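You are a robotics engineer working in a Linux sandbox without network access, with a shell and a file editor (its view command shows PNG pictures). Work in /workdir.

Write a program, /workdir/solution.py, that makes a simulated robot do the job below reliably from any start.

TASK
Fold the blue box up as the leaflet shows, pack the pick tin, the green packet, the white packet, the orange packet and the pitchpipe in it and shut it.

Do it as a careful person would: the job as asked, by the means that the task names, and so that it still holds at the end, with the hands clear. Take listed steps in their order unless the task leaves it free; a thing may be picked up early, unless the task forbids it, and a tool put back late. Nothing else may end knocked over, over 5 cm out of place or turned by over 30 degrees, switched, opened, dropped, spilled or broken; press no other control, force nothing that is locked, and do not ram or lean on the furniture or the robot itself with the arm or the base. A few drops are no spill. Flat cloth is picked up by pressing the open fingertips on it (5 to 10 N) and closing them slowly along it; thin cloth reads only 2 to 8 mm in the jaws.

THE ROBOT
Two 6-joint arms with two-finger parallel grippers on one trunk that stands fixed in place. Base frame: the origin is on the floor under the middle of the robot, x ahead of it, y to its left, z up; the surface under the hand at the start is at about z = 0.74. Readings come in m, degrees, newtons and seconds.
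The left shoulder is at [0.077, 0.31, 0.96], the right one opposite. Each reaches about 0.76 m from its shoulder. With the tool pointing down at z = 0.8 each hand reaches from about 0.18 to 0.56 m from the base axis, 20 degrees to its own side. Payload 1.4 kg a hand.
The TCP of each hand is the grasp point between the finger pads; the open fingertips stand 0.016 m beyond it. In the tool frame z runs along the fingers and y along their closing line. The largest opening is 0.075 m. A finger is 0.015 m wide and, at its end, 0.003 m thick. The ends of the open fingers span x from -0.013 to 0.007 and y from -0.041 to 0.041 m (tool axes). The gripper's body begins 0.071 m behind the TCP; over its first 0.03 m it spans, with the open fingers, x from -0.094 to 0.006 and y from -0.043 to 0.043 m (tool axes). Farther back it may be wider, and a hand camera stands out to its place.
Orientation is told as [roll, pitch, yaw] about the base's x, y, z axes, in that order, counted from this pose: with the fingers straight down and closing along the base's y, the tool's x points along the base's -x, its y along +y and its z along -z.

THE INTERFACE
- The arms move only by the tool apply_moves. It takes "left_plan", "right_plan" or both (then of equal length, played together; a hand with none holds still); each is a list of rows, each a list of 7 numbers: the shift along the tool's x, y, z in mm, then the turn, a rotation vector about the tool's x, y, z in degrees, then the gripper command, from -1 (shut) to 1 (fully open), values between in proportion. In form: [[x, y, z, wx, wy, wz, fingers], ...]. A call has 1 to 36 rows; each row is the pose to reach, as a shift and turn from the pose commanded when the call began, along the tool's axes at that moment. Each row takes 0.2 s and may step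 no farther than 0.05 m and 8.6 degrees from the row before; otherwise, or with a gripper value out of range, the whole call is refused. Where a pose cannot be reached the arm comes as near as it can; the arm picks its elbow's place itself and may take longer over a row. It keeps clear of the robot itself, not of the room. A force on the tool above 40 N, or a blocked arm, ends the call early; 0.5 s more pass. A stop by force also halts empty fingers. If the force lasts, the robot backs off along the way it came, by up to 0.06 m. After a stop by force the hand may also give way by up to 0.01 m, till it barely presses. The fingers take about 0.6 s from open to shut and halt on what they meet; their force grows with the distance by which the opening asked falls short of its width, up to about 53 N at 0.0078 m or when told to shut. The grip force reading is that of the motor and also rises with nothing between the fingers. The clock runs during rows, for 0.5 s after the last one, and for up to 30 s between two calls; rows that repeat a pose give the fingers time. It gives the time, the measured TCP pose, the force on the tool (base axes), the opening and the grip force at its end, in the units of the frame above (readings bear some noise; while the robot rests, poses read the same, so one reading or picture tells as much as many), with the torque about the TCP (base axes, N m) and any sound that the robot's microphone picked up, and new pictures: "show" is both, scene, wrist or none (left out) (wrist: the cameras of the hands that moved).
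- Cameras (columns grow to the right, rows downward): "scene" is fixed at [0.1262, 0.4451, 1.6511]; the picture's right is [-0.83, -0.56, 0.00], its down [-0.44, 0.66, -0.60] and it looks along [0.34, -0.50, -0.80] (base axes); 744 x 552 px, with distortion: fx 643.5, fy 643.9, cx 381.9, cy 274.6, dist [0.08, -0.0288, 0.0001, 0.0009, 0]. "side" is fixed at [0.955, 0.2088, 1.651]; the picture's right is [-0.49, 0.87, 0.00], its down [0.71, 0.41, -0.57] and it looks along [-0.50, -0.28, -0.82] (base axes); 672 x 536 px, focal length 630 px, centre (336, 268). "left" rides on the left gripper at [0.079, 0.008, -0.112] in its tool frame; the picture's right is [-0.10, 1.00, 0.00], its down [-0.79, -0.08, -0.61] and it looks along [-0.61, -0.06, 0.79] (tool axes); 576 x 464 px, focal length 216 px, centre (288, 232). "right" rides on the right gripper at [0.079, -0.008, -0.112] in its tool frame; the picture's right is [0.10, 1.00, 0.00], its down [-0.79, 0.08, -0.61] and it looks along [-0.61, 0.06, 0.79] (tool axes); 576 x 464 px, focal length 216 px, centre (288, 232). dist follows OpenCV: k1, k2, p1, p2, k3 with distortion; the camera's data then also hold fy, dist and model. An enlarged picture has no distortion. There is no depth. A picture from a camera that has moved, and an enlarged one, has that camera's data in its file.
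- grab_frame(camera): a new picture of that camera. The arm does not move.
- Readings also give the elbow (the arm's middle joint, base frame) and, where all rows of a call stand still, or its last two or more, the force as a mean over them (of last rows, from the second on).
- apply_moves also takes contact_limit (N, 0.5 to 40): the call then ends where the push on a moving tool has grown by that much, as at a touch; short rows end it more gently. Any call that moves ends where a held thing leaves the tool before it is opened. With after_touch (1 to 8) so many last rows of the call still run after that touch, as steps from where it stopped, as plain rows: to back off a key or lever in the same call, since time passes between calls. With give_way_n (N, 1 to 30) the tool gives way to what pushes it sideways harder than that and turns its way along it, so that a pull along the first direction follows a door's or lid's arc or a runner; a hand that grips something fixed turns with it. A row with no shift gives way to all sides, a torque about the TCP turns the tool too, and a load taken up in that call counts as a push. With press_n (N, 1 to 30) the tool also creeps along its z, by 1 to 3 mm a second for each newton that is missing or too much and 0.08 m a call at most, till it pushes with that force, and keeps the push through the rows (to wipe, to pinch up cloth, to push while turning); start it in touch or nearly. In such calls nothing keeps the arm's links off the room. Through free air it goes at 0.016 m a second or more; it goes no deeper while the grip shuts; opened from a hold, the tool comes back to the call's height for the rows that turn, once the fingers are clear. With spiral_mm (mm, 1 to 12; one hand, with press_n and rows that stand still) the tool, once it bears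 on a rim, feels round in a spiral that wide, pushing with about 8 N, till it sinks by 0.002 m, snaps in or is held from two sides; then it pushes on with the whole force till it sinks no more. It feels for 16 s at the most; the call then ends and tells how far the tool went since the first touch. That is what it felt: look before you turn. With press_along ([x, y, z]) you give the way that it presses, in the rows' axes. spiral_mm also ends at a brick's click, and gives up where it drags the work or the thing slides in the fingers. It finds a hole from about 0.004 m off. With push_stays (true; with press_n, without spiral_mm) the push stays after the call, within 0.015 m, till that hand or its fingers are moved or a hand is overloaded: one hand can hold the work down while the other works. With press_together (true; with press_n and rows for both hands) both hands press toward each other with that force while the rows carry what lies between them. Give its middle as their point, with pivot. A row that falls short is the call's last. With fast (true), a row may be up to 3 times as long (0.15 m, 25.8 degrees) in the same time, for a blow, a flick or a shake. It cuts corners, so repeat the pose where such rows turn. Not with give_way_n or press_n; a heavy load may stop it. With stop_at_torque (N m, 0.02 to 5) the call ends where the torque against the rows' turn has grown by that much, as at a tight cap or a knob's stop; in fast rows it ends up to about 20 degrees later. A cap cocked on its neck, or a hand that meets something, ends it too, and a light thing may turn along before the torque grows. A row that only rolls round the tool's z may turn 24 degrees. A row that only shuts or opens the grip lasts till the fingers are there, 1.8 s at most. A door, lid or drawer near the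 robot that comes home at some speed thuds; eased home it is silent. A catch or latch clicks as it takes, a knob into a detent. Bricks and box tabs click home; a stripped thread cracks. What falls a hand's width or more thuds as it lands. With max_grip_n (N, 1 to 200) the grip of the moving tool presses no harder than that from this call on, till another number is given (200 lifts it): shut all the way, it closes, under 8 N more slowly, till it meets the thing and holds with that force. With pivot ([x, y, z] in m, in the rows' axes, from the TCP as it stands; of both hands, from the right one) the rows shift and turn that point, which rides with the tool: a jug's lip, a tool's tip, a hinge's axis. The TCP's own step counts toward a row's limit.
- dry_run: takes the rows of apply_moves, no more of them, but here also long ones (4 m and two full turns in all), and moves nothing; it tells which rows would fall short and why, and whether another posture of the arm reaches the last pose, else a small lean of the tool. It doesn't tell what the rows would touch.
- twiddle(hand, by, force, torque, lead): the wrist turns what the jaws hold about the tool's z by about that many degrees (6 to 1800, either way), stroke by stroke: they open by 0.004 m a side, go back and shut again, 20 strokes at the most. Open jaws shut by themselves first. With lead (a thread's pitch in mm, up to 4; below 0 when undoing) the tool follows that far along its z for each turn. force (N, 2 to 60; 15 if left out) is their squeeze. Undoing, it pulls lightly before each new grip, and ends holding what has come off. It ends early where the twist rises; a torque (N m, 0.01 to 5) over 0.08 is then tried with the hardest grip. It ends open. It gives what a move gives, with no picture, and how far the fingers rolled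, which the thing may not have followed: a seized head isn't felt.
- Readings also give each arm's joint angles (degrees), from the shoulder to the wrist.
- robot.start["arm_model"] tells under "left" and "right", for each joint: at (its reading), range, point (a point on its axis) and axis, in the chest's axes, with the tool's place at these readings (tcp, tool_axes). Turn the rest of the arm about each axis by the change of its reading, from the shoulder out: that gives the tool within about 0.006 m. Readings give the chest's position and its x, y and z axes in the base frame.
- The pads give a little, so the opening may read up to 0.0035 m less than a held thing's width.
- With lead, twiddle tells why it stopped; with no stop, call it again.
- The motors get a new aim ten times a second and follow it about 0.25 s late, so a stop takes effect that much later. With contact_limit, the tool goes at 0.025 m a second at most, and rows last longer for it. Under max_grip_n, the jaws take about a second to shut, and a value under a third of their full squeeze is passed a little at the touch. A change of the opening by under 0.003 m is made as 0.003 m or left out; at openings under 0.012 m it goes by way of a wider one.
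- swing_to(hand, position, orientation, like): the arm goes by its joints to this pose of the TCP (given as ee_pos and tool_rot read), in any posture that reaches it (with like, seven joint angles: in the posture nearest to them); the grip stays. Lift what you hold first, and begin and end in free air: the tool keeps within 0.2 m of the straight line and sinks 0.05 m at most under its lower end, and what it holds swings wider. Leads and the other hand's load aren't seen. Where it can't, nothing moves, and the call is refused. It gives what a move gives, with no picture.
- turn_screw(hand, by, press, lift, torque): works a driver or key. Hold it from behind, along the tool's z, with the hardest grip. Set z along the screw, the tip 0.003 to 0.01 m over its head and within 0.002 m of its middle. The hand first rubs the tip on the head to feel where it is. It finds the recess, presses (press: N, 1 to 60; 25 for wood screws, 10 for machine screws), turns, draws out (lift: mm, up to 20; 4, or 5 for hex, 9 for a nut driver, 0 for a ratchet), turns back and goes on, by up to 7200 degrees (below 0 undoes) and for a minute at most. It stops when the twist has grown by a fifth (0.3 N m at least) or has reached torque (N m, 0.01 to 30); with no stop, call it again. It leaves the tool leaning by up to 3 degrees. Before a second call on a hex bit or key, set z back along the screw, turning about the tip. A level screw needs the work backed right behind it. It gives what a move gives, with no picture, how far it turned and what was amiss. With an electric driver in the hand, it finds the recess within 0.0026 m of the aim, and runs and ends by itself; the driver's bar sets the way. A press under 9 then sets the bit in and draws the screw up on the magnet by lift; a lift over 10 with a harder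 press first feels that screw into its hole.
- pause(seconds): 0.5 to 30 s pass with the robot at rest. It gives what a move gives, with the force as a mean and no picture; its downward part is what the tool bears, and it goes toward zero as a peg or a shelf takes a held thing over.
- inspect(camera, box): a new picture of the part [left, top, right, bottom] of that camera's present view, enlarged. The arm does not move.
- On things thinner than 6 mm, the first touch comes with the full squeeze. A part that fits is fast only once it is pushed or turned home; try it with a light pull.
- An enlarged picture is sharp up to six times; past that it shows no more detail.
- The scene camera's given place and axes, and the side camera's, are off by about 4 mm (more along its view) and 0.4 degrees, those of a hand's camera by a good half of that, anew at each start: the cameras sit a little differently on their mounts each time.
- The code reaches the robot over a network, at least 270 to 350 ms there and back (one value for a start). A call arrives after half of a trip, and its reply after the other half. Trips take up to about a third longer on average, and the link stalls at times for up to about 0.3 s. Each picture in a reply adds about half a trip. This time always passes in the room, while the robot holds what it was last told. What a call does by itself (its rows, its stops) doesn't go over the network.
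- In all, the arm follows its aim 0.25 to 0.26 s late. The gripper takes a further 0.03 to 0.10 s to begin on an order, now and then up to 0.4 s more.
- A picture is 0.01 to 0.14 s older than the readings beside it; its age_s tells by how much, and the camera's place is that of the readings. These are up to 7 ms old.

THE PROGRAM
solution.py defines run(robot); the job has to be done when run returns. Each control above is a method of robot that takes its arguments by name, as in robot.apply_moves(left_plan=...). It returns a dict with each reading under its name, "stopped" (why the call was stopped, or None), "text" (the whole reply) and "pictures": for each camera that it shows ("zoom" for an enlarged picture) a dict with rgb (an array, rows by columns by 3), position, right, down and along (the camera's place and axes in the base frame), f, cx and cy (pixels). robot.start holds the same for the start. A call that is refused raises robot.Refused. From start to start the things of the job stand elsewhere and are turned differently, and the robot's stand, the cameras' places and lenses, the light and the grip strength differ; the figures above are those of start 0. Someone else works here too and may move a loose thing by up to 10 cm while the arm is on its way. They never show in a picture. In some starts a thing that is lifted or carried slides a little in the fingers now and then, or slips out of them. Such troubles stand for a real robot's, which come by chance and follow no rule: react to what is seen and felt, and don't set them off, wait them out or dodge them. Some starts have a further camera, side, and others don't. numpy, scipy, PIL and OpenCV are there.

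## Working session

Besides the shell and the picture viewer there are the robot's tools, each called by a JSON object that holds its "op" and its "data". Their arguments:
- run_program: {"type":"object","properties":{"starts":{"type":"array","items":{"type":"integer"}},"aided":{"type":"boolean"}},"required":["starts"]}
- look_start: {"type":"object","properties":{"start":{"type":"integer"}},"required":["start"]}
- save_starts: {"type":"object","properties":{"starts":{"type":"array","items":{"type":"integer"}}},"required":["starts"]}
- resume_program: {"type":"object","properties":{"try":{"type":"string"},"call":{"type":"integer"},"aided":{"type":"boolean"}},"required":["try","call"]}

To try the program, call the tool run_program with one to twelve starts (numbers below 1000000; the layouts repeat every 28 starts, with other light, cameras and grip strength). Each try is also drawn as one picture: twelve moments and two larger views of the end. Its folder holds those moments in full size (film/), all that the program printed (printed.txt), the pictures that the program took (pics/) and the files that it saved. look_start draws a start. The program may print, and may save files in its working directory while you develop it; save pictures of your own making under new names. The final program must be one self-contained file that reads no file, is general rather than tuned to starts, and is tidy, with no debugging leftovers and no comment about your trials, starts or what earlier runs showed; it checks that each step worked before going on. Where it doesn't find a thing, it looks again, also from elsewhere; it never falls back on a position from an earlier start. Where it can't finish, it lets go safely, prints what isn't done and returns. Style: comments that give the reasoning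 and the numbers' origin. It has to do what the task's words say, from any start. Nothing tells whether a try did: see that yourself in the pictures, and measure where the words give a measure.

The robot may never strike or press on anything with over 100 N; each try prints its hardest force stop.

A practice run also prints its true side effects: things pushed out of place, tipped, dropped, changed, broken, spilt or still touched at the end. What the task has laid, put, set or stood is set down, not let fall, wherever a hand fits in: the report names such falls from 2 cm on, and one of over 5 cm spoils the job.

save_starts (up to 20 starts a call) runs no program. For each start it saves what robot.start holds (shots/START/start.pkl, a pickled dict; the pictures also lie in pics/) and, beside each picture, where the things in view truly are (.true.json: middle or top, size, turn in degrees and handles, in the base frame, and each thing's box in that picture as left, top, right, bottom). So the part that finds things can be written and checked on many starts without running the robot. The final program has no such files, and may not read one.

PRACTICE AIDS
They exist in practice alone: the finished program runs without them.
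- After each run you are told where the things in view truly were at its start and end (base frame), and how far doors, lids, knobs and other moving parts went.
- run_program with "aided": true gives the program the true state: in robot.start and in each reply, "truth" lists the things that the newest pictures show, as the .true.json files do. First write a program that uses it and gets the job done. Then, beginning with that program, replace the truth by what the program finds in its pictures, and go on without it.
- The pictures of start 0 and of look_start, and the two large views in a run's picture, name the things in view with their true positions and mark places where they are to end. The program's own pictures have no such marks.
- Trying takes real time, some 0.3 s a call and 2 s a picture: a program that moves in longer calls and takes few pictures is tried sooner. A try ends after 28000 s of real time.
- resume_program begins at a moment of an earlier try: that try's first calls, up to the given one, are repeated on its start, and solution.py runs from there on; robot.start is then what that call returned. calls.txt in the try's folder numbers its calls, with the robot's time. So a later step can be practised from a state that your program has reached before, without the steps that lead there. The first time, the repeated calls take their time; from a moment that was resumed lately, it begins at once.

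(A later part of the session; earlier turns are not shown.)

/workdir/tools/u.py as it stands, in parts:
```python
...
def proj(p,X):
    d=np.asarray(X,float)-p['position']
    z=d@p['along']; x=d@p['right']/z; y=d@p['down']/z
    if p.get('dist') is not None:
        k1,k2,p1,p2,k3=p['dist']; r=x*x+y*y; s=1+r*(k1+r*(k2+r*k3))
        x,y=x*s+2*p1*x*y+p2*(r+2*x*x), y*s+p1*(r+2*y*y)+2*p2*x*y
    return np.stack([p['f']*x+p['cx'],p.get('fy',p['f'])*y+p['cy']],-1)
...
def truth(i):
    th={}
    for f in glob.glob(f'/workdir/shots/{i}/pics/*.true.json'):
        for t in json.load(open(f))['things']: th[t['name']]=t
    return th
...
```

View /workdir/v/b.jpg

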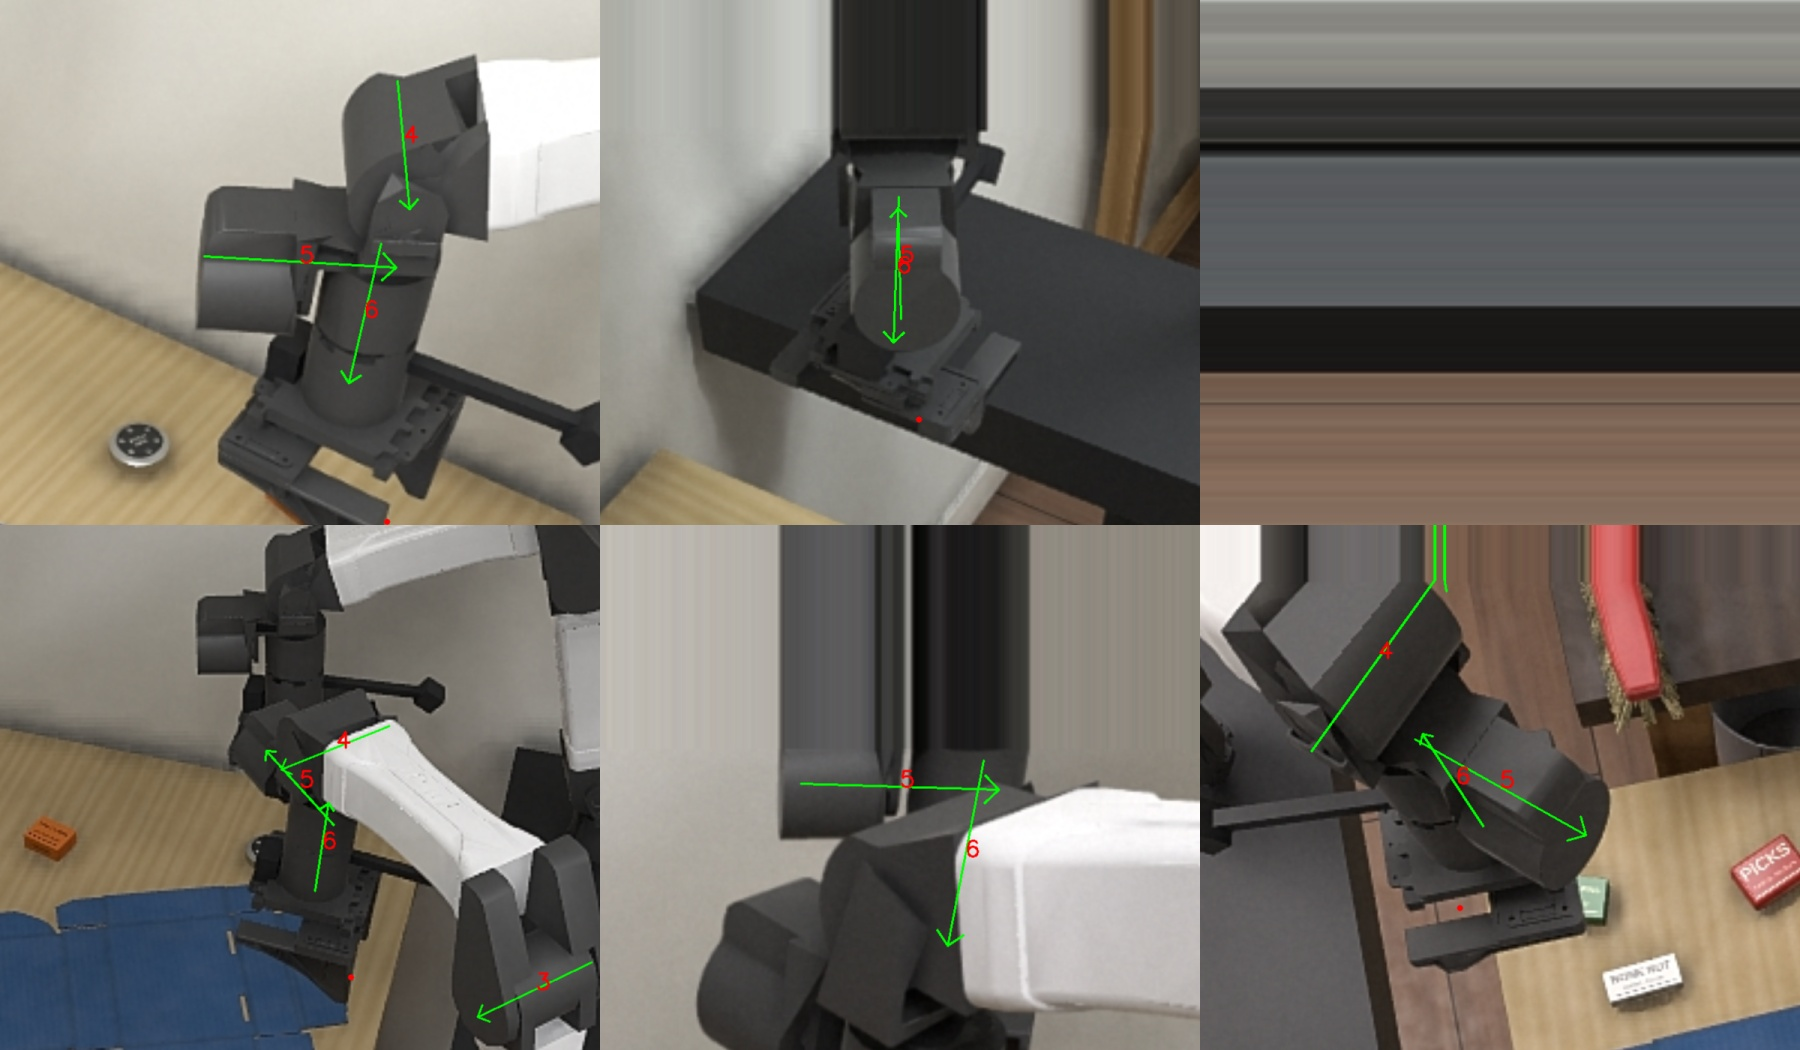

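```bash
cd /workdir && ls -d runs/*start22 runs/*start5; for d in runs/*start22; do cat $d/printed.txt | cut -c1-200 | head -30; tail -28 $d/solution.py; done; cat exp/dr.py; ls runs/006_start0 runs/006_start0/pics | head -20; cat runs/059_start0/calls.txt | sed -n '1,5p;185,210p' | cut -c1-160
```

```text
runs/004_start22
runs/006_start5
import numpy as np, pickle
def run(robot):
    out=[]
    for x in (0,90,180):
        for y in (40,120,200,280):
            r=robot.inspect(camera='scene',box=[x,y,x+124,y+92]); out.append(r['pictures']['zoom'])
    for x in (210,310,410,510):
        for y in (220,300):
            r=robot.inspect(camera='scene',box=[x,y,x+124,y+92]); out.append(r['pictures']['zoom'])
def run(robot):
    d=Dev(robot,47); H=d.hands; out=[]
    W=pose([0,0,0.74])
    d.go(left=Tip((0,150,120),(0,10)),right=Tip((0,-200,150),(0,-10)))
    for h,ys in(('left',(20,100)),('right',(-160,-60))):
      for y in ys:
        for z in(9,60):
          for lean,yaw in(((0,0),0),((-20,0),0),((-20,30),0),((-40,0),0),((0,0),90),((-25,0),90),((-45,0),90),((0,0),-90),((-25,0),-90)):
            s=SIGN[h]; rows=[];xs=[];qs=[]
            for x in np.arange(400,130,-8.):
                t=Tip((x,y,z),(lean[0],s*lean[1]),-s*yaw); q=H.posture(h,t,W)
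                if q is None:
                    if rows: break
                    continue
                T=inverse(H.aim[h])@H.chain[h].forward(q)[0]
                rows.append([*(T[:3,3]*1000).tolist(),*vec_rot(T[:3,:3]).tolist(),-1]); xs.append(x); qs.append(q)
            if not rows: continue
            try: txt=robot.dry_run(**{h+'_plan':rows})['text']
            except robot.Refused as e: txt='REF '+str(e)
            out.append((h,y,z,lean,yaw,xs,qs,txt))
    pickle.dump(out,open('dry.pkl','wb'))
runs/006_start0:
calib.pkl
calls.txt
film
film.png
fit.pkl
pics
printed.txt
solution.py

runs/006_start0/pics:
000_left.json
000_left.png
000_right.json
000_right.png
000_scene.json
000_scene.png
000_side.json
000_side.png
006_right.json
1 1.0 s swing_to
2 2.8 s swing_to
3 4.0 s swing_to
4 6.1 s apply_moves
5 8.5 s apply_moves
185 423.4 s inspect
186 425.1 s apply_moves
187 426.4 s apply_moves
188 427.5 s apply_moves
189 428.6 s apply_moves
190 429.8 s apply_moves
191 430.9 s apply_moves
192 431.3 s inspect
193 432.8 s apply_moves
194 434.6 s apply_moves
195 436.0 s apply_moves
196 436.5 s inspect
197 440.9 s apply_moves
198 443.2 s apply_moves
199 443.6 s inspect
200 449.6 s apply_moves
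201 450.0 s inspect
202 455.6 s apply_moves
203 456.0 s inspect
204 477.2 s pause
205 478.8 s apply_moves
206 479.2 s inspect
```

```bash
cd /workdir && grep -l -i "drag" runs/*/printed.txt runs/*/solution.py 2>/dev/null | head; for f in $(grep -l -i "drag" runs/*/printed.txt); do echo $f; grep -i -B2 -A4 drag $f | cut -c1-220 | head -14; done; grep -h -i -B3 -A3 "drag" $(grep -l -i drag runs/*/solution.py | head -1) | cut -c1-220 | head -40; python3 -c "
import pickle
for t in pickle.load(open('runs/006_start0/calib.pkl','rb'))[1][0][1].items(): print(t[0], str(t[1])[:300])"
```

```text
runs/015_start0/printed.txt
runs/015_start0/solution.py
runs/015_start0/printed.txt
5 press l[-136.3  208.4  241.6] F[0 0 0] r[39.3 -0.2  2.7] F[ 6  4 12] [0.43, -0.06, 0.741] -85.0 0  
6 drag l[ -8.9 195.7 241.6] F[0 0 1] r[58.9  1.   2.6] F[ 6 -2 16] [0.318, -0.058, 0.741] -89.0 0  
7 up l[-37.9 193.7 241.6] F[ 0 -1  0] r[11.5 -3.5 28.5] F[ 0  0 -4] [0.314, -0.058, 0.741] -90.0 0  
9 hold l[-37.9 193.8 241.6] F[ 1 -1  0] r[ 9.4 -2.5  1.8] F[ 0 -1 15] [0.314, -0.058, 0.741] -90.0 0  
10 over l[-62.3 160.6  60.2] F[-1  0  2] r[ 9.2 -2.1  1.7] F[-2  0 15] [0.314, -0.058, 0.741] -90.0 0  
ight_gripper_force: 40.8
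    g.move(right=P('right',[40,0,12]),left=g.cmd['left'],grip={'left':-1})
    g.move(right=[P('right',[40,0,3]),P('right',[40,0,3],F=(0,0,-10))],step=0.008); g.rep('press')
    g.B=pose([0.285,-0.06,0.74])
    g.move(right=P('right',[40,0,3],F=(-3,0,-10)),step=0.012); g.rep('drag')
    g.move(right=P('right',[40,0,30])); g.setbox(); g.rep('up')
    g.move(right=P('right',[10,0,20],25),grip={'right':-1},hold=1)
    g.move(right=[P('right',[10,0,3],25),P('right',[10,0,3],25,F=(0,0,-15))],step=0.008); g.setbox(); g.rep('hold')
stopped None
text clock: 8.6
left_ee_pos: [0.3299, 0.2003, 0.9303]
left_tool_rot: [-0.1, 0.0, -0.2]
left_ft_force: [-2.0, 1.0, 0.2]
left_torque: [-0.03, 0.04, 0.03]
left_grip_width: 0.0
left_gripper_force: 40.3
left_joint angles: [17.6, 13.4, 0.0, 100.9, 65.7, 89.9, 17.4]
left_elbow: [0.1381, 0.2752, 1.217]
right_ee_
clock 8.6
left_ee_pos [0.3299, 0.2003, 0.9303]
left_tool_rot [-0.1, 0.0, -0.2]
left_ft_force [-2.0, 1.0, 0.2]
left_torque [-0.03, 0.04, 0.03]
left_grip_width 0.0
left_gripper_force 40.3
left_joint angles [17.6, 13.4, 0.0, 100.9, 65.7, 89.9, 17.4]
left_elbow [0.1381, 0.2752, 1.217]
right_ee_pos [0.4755, -0.0677, 0.7849]
right_tool_rot [0.8, 2.1, 69.3]
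right_ft_force [-7.6, -5.5, 0.6]
right_torque [0.04, 0.0, -0.04]
right_grip_width 0.0
right_gripper_force 41.3
right_joint angles [32.6, 70.3, 0.0, 39.4, 72.6, 90.6, -36.7]
right_elbow [0.286, -0.155, 1.0489]
right joints allow a turn about the tool's z of [160.0, -80.0]
chest position [0.0, 0.0, 0.9601]
chest axes [[1.0, 0.0, 0.0], [0.0, 1.0, 0.0], [0.0, 0.0, 1.0]]
truth [{'name': 'blue box', 'centre': [0.43, -0.06, 0.741], 'size': [0.173, 0.143, 0.003], 'yaw': -85.0, 'tilt': 0, 'foot_top_z': [0.74, 0.743]}, {'name': 'pick tin', 'centre': [0.619, 0.153, 0.748], 'size': [0.058, 0.042, 0.017], 'yaw': -83.0, 'tilt': 0, 'foot_top_z': [0.74, 0.757]}, {'name': 'blue box i
pictures {'right': {'position': array([ 0.456 , -0.1415,  0.899 ]), 'right': array([-0.9654,  0.2603,  0.0177]), 'down': array([0.2215, 0.7814, 0.5834]), 'along': array([ 0.138 ,  0.5671, -0.8119]), 'f': 215.6, 'cx': 288.0, 'cy': 232.0, 'age_s': 0.05, 'rgb': array([[[178, 157, 116],
        [165, 147, 104],
```

```bash
cd /workdir && cat exp/s3.py; tail -22 runs/040_start0/solution.py; tail -12 runs/041_start0/solution.py; grep -n "Tip((-65.5" runs/04*/solution.py | head -3; cat runs/040_start0/printed.txt | cut -c1-150 | head -30
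```

```text
def run(robot):
    d=Dev(robot,102); H=d.hands; d.rep('start')
    H.grip('right',0,200)
    d.setbox()
    t=hold(d,"left",(15,35),yaw=35)
    def F(front,curl,lean=-20,w=0,f=0,r=33,off=3):
        p=on_panel('inner',{'front':front,'top':curl/2,'inner':curl/2},-125.3-r,-45,off); a=math.radians(front+curl)
        return Tip(p,(lean,0),90,w,-1,(f*math.sin(a),0,min(0,f*math.cos(a))))
    def E(ang,r,lean=-14,over=7):
        a=math.radians(ang); return Tip((-125.3-r*math.cos(a)-2.5,-45,max(2.5,1.5+48.4*math.sin(a)-over)),(lean,0),90,0,-1)
    d.go('entry',right=[E(10,58).shifted(0,0,50),E(10,58)])
    d.go('a0',step=6,right=[E(10,41)])
    d.go('a1',step=6,right=[E(20,41),E(35,41,-18)])
    d.go('a2',step=8,right=[E(50,41,-20,9),E(65,41,-20,11)])
    d.go('b',step=10,right=[F(15,55,f=2),F(35,55,f=2),F(50,55,f=2)]); d.z('side',(-100,0,20),170)
    d.go('c',step=10,right=[F(70,58,f=3),F(88,65,-15,20,f=3)]); d.z('side',(-100,0,20),170)
    d.go(left=[t.shifted(0,0,15),t.shifted(10,25,60),t.shifted(20,70,90)])
    d.go('d',step=10,right=[F(92,90,-5,55,f=4)]); d.z('side',(-100,0,20),170)
    d.go('e',step=10,right=[F(92,120,0,52,f=5,off=2)]); d.z('side',(-100,0,20),170)
    d.go('f',step=10,right=[F(92,150,0,32,f=3,off=1)]); d.z('side',(-100,0,20),170)
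    d.go('g',step=10,dwell=1,right=[Tip((-68,-45,14),(0,0),90,0)]); d.z('side',(-100,0,20),170)
    d.go('off',right=[Tip((-68,-45,14),(0,0),90,40),Tip((-68,-45,90),(0,0),90,40)]); d.z('side',(-100,0,20),170)
        p=np.array(edge)+out*(5-72+(72-w)/2)
        return Tip((*p,z),tuple(-roll*out+extra),yaw,w,finger,(0,0,-f))
    d.go(**{h:[L(0,high),L(-5,12)]})
    d.go('down',step=8,**{h:[L(-5,4),L(-5,4,p0)]})
    H.grip(h,0,grip); d.rep('shut'); w=H.width(h)
    ang=0
    if w>36:
        for ang in top:
            t=L(ang,3,p1,w); H.play({h:[(blend(H.aim[h],H.command(h,t,d.box),k/3),0) for k in(1,2,3)]+[(H.command(h,t,d.box),0)]*(10 if ang==top[-1] else 0)}); d.rep(ang)
            if H.width(h)<36: break
    H.opening[h]=w
    d.go(**{h:L(ang,10,0,w).but(width=72)},dwell=0.4)
    d.go('lifted',**{h:L(ang/2,high)})
def run(robot):
    d=Dev(robot,118); H=d.hands; d.rep('start'); d.setbox()
    def O(z,w,lean=0,a=-73.5): return Tip((a,-45,z),(lean,-8),90,w,1)
    d.go('a',step=6,right=[O(20,22),O(8,25)])
    for z,w in ((8,21),(9,17),(10,13),(11,9),(11,4)):
        d.go((z,w),step=6,dwell=0.4,right=O(z,w))
    d.z('side',(-70,-20,20),130)
    d.go('shut',dwell=1,right=Tip((-68.5,-45,10),(0,-8),90,0)); d.z('side',(-70,-20,20),130)
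    d.go('off',right=[Tip((-68,-45,12),(0,-8),90,40),Tip((-68,-55,90),(0,-8),90,40)]); d.z('side',(-70,-20,20),130)
        for ang in top:
            t=L(ang,3,p1,w); H.play({h:[(blend(H.aim[h],H.command(h,t,d.box),k/3),0) for k in(1,2,3)]+[(H.command(h,t,d.box),0)]*(10 if ang==top[-1] else 0)}); d.rep(ang)
            if H.width(h)<36: break
    H.opening[h]=w
    d.go(**{h:L(ang,10,0,w).but(width=72)},dwell=0.4)
    d.go('lifted',**{h:L(ang/2,high)})
def run(robot):
    d=Dev(robot,123); H=d.hands; print(robot.start['text'][:1500]); d.rep('start'); d.setbox()
    d.go('shut',dwell=0.4,right=Tip((-68.5,-45,10),(0,-8),90,0)); print(H.reply['text'][:300]); d.z('side',(-70,-20,20),130)
    d.go('off',right=[Tip((-68,-45,12),(0,-8),90,40),Tip((-68,-55,90),(0,-8),90,40)]); d.z('side',(-70,-20,20),130)
    d.go('offl',left=[Tip((5,86.5,4),(-8,0),0,30),Tip((5,90,70),(-8,5),0,30),Tip((5,150,110),(-8,15),0,30)]); d.z('side',(0,0,20),200)
    d.go('offr',right=Tip((-68,-150,120),(0,-8),90,40)); d.z('side',(0,0,20),130); d.z('scene',(0,0,20),130)
runs/042_start0/solution.py:440:    p=Tip((-65.5,-45,52),(-5,-22),30)
118 start  l(2,85,2)w2F(1,-1,11) r(-59,-42,23)w30F(-2,-1,5) box(2,-1,1)1/0 
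119 a  l(2,86,2)w2F(2,-1,11) r(-59,-42,12)w25F(0,1,6)   inner:64
120 (8, 21)  l(2,86,2)w2F(1,-1,11) r(-61,-41,11)w22F(2,1,9)   inner:69
121 (9, 17)  l(2,86,2)w2F(1,0,11) r(-62,-42,12)w19F(2,1,6)   inner:84 top:81
122 (10, 13)  l(2,86,2)w2F(1,0,12) r(-63,-42,12)w16F(-5,0,5)   inner:96 top:74
TROUBLE (11, 9) stopped in row 3 (right hand): the held thing left the tool; the commanded pose is now the measured one
123 (11, 9)  l(3,85,4)w2F(0,0,3) r(-66,-41,12)w8F(0,2,2)   inner:109 top:71
Traceback (most recent call last):
  File "solution.py", line 424, in run
    d.go((z,w),step=6,dwell=0.4,right=O(z,w))
    ~~~~^^^^^^^^^^^^^^^^^^^^^^^^^^^^^^^^^^^^^
  File "solution.py", line 381, in go
    try: s.hands.go(s.box,ways,step,turn,dwell)
         ~~~~~~~~~~^^^^^^^^^^^^^^^^^^^^^^^^^^^^
  File "solution.py", line 308, in go
    self.play({h: r + [r[-1]] * round(dwell / 0.2) for h, r in rows.items()}, **options)
    ~~~~~~~~~^^^^^^^^^^^^^^^^^^^^^^^^^^^^^^^^^^^^^^^^^^^^^^^^^^^^^^^^^^^^^^^^^^^^^^^^^^^
  File "solution.py", line 324, in play
    raise Trouble(self.reply['stopped'] or 'an arm fell short')
<run_path>.Trouble: stopped in row 3 (right hand): the held thing left the tool; the commanded pose is now the measured one
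```

```bash
cd /workdir && python3 - <<'E'
import sys; sys.path.insert(0,'tools')
from u import *
names=('pick tin','green packet','white packet','orange packet','pitchpipe')
rows=[]
for i in (0,1,3,7,9,13,14,17,22,24):
    st=pickle.load(open(f'shots/{i}/start.pkl','rb')); t=truth(i); row=[]
    for cam in('scene','side','left','right'):
        p=st['pictures'][cam]
        for n in names:
            if cam=='left' and n in names[3:] or cam=='right' and n in names[:3]: continue
            if n not in t: row.append(np.zeros((120,120,3),np.uint8)); continue
            c=np.array(t[n]['centre']); uv=proj(p,c); z=(c-p['position'])@p['along']; w=int(np.clip(0.11*p['f']/abs(z),10,200))
            row.append(cv2.resize(cv2.getRectSubPix(p['rgb'][:,:,::-1].copy(),(w,w),tuple(np.clip(uv,-500,1500))),(120,120),interpolation=cv2.INTER_CUBIC))
    rows.append(np.hstack(row))
cv2.imwrite('v/b.jpg',np.vstack(rows))
E
```

```text
(no output)
```

View /workdir/v/b.jpg

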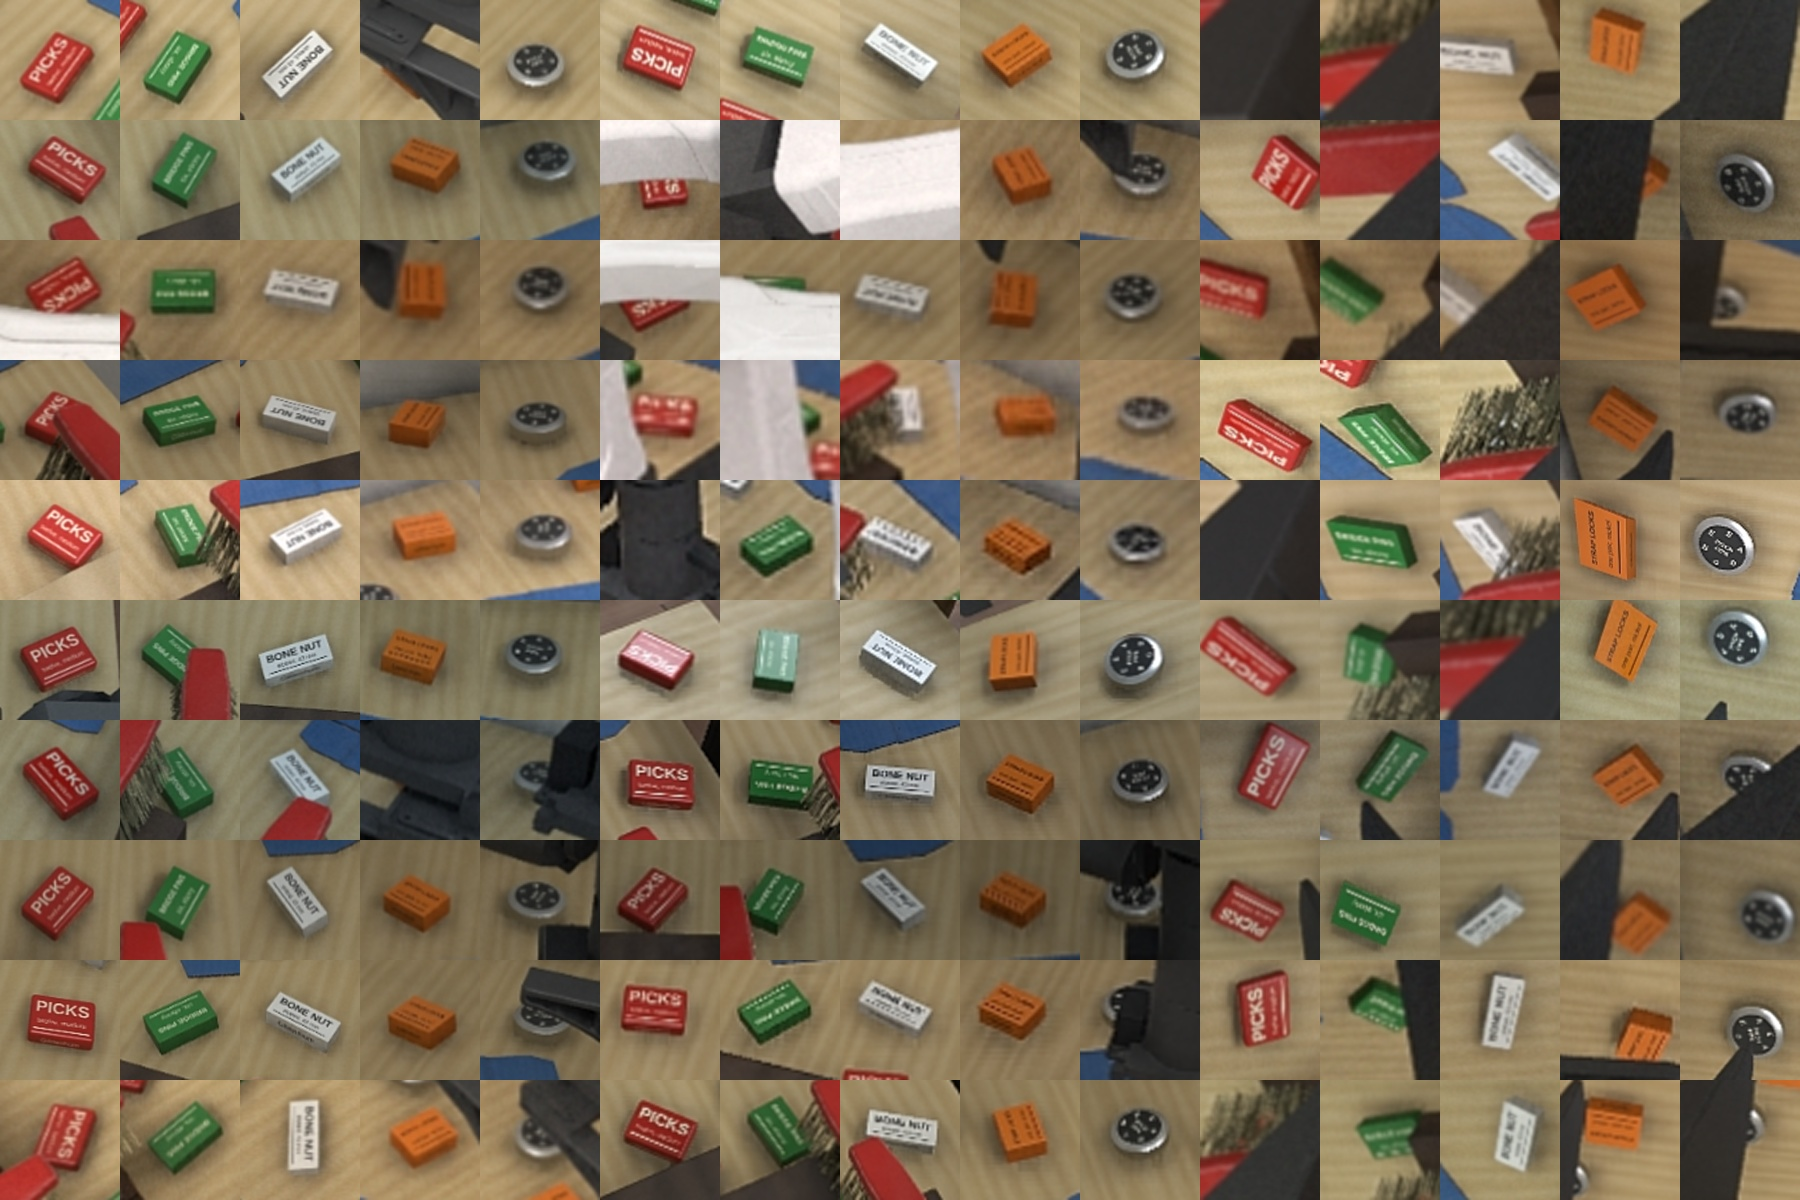

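```bash
cd /workdir && tail -8 runs/036_start0/solution.py; head -14 runs/036_start0/printed.txt | cut -c1-150; sed -n 436,446p runs/042_start0/solution.py; python3 - <<'E'
import sys; sys.path.insert(0,'tools')
from u import *
np.set_printoptions(precision=2,suppress=True,linewidth=200)
names=('pick tin','green packet','white packet','orange packet','pitchpipe','blue box')
D={n:[] for n in names+('wood','floor','wall')}; W=[]
for i in range(32):
    if i==20: continue
    st=pickle.load(open(f'shots/{i}/start.pkl','rb')); t=truth(i)
    for cam in('scene','side'):
        p=st['pictures'][cam]; s=cv2.GaussianBlur(p['rgb'].astype(np.float32),(0,0),.7)+4
        L=np.log(s); ch=np.stack([L[...,0]-L[...,1],L[...,2]-L[...,1],L[...,1]],-1)
        rough=(ch[...,0]>0)&(ch[...,0]<.3)&(ch[...,1]<-.2)&(ch[...,1]>-.7); w=np.median(ch[rough],0); W.append(w)
        def at(X):
            uv=proj(p,X)-.5; ok=(uv>1).all(1)&(uv[:,0]<s.shape[1]-2)&(uv[:,1]<s.shape[0]-2); uv=uv[ok].round().astype(int)
            return ch[uv[:,1],uv[:,0]]-w
        for n in names:
            if n in t:
                g=np.random.uniform(-.009,.009,(30,3))*[1,1,0]+t[n]['centre']+[0,0,.008]; v=at(g)
                if len(v): D[n].append(np.median(v,0))
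        D['wood']+=list(at(np.random.uniform((.32,-.42,.74),(.72,-.27,.74),(100,3))))
        D['floor']+=list(at(np.random.uniform((.16,-.2,.74),(.18,.1,.74),(20,3))))
        D['wall']+=list(at(np.random.uniform((.4,-.62,.74),(.7,-.57,.74),(20,3))))
print('woodref',np.percentile(W,(0,10,50,90,100),axis=0).T)
for n,v in D.items(): print(n,*np.percentile(v,(5,20,50,80,95),axis=0).T)
E
```

```text
    d.go('b',step=10,right=[F(35,35,f=2),F(50,40,f=2)]); d.z('side',(-100,0,20),170)
    d.go('c',step=10,right=[F(70,50,f=3),F(88,65,-15,20,f=3)]); d.z('side',(-100,0,20),170)
    d.go(left=[t.shifted(0,0,15),t.shifted(0,20,80),t.shifted(20,70,90)])
    d.go('d',step=10,right=[F(92,90,-5,55,f=4)]); d.z('side',(-100,0,20),170)
    d.go('e',step=10,right=[F(92,120,0,52,f=5,off=2)]); d.z('side',(-100,0,20),170)
    d.go('f',step=10,right=[F(92,150,0,32,f=3,off=1)]); d.z('side',(-100,0,20),170)
    d.go('g',step=10,dwell=1,right=[Tip((-68,-45,14),(0,0),90,0)]); d.z('side',(-100,0,20),170)
    d.go('off',right=[Tip((-68,-45,14),(0,0),90,40),Tip((-68,-45,90),(0,0),90,40)]); d.z('side',(-100,0,20),170)
93 start  l(13,29,69)w0F(0,0,-2) r(98,-58,68)w0F(2,0,-1)  
96 down  r(-147,-47,1)w72F(3,0,22)  
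97 shut  r(-154,-47,0)w47F(-3,1,22) box(-4,0,2)-1/0 
98 15  r(-151,-47,10)w46F(1,4,19) box(-4,0,2)-1/0  inner:16 top:5
99 30  r(-148,-47,17)w44F(3,3,14) box(-4,0,2)0/0  inner:29 rfe:94 lfe:91
101 lifted  r(-142,-45,78)w72F(4,1,-1) box(-1,-3,2)-1/0  rfe:86 inner:10 top:-1 lfe:90 rs:72
104 hold  l(14,32,77)w0F(4,-3,-1) r(-140,-44,78)w72F(2,1,0)  
105 entry  l(13,32,76)w0F(2,-1,-1) r(-184,-43,7)w39F(0,0,0)  
106 a  l(13,32,76)w0F(1,-3,0) r(-161,-45,31)w8F(2,1,-2)  
107 b  l(13,32,76)w0F(1,0,0) r(-103,-44,80)w0F(-2,-1,0)  
109 c  l(13,32,76)w0F(1,-1,1) r(-51,-44,71)w20F(-4,0,1)  
112 d  r(-62,-43,52)w55F(-4,-2,1)  
114 e  r(-68,-43,33)w52F(1,1,1)  
116 f  r(-69,-43,20)w40F(-3,-2,0)  
    return t.but(place=t.place-T[:3,2]*P[m,2].max()/MM,push=force*T[:3,2])
def run(robot):
    d=Dev(robot,132); H=d.hands; d.rep('start'); d.setbox()
    t=pinch_side(d,'left',-12,-24)
    p=Tip((-65.5,-45,52),(-5,-22),30)
    d.go(right=[p.shifted(0,-20,40),p.shifted(0,0,5)])
    d.go('top',step=8,dwell=3,right=p.but(place=(-65.5,-45,50),push=(0,0,-16)))
    d.go('top off',right=[p.shifted(0,0,10),p.shifted(0,-90,50),Tip((60,-170,70),(-20,-30))])
    up=t.but(carry=pose((0,0,.022))@turn_about(np.array([-.07,0,0]),(0,1,0),-4))
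    d.go('lift',step=15,left=up)
    d.box=pose((0.355,-0.075,0.74),rot_z(0))
woodref [[ 0.04  0.1   0.14  0.18  0.2 ]
 [-0.35 -0.32 -0.29 -0.25 -0.22]
 [ 4.51  4.75  4.9   5.01  5.14]]
pick tin [-0.12  0.25  0.69  0.81  0.93] [0.12 0.15 0.17 0.21 0.28] [-0.92 -0.81 -0.6  -0.31  0.38]
green packet [-0.7  -0.66 -0.55 -0.42 -0.14] [-0.32 -0.25 -0.18 -0.06  0.28] [-0.49 -0.16 -0.07  0.04  0.45]
white packet [-0.14 -0.13 -0.12 -0.12 -0.1 ] [0.23 0.25 0.27 0.27 0.29] [0.03 0.21 0.31 0.36 0.45]
orange packet [-0.12  0.45  0.48  0.49  0.51] [-0.73 -0.63 -0.57 -0.46  0.29] [-1.12 -0.47 -0.38 -0.32 -0.24]
pitchpipe [-0.14 -0.13 -0.12 -0.11 -0.1 ] [0.21 0.22 0.24 0.25 0.27] [-1.11 -0.94 -0.79 -0.69 -0.4 ]
blue box [-0.55 -0.55 -0.53 -0.52 -0.49] [0.61 0.64 0.65 0.66 0.67] [-0.56 -0.48 -0.43 -0.37 -0.33]
wood [-0.5  -0.06  0.    0.01  0.03] [-0.06 -0.03 -0.01  0.15  0.63] [-0.95 -0.43 -0.08  0.01  0.08]
floor [-0.15 -0.13 -0.1  -0.06  0.11] [0.09 0.19 0.24 0.3  0.32] [-1.85 -0.98 -0.58 -0.16  0.  ]
wall [-0.13 -0.11 -0.1  -0.09 -0.08] [0.2  0.21 0.22 0.25 0.29] [-1.14 -0.64  0.05  0.14  0.31]
```

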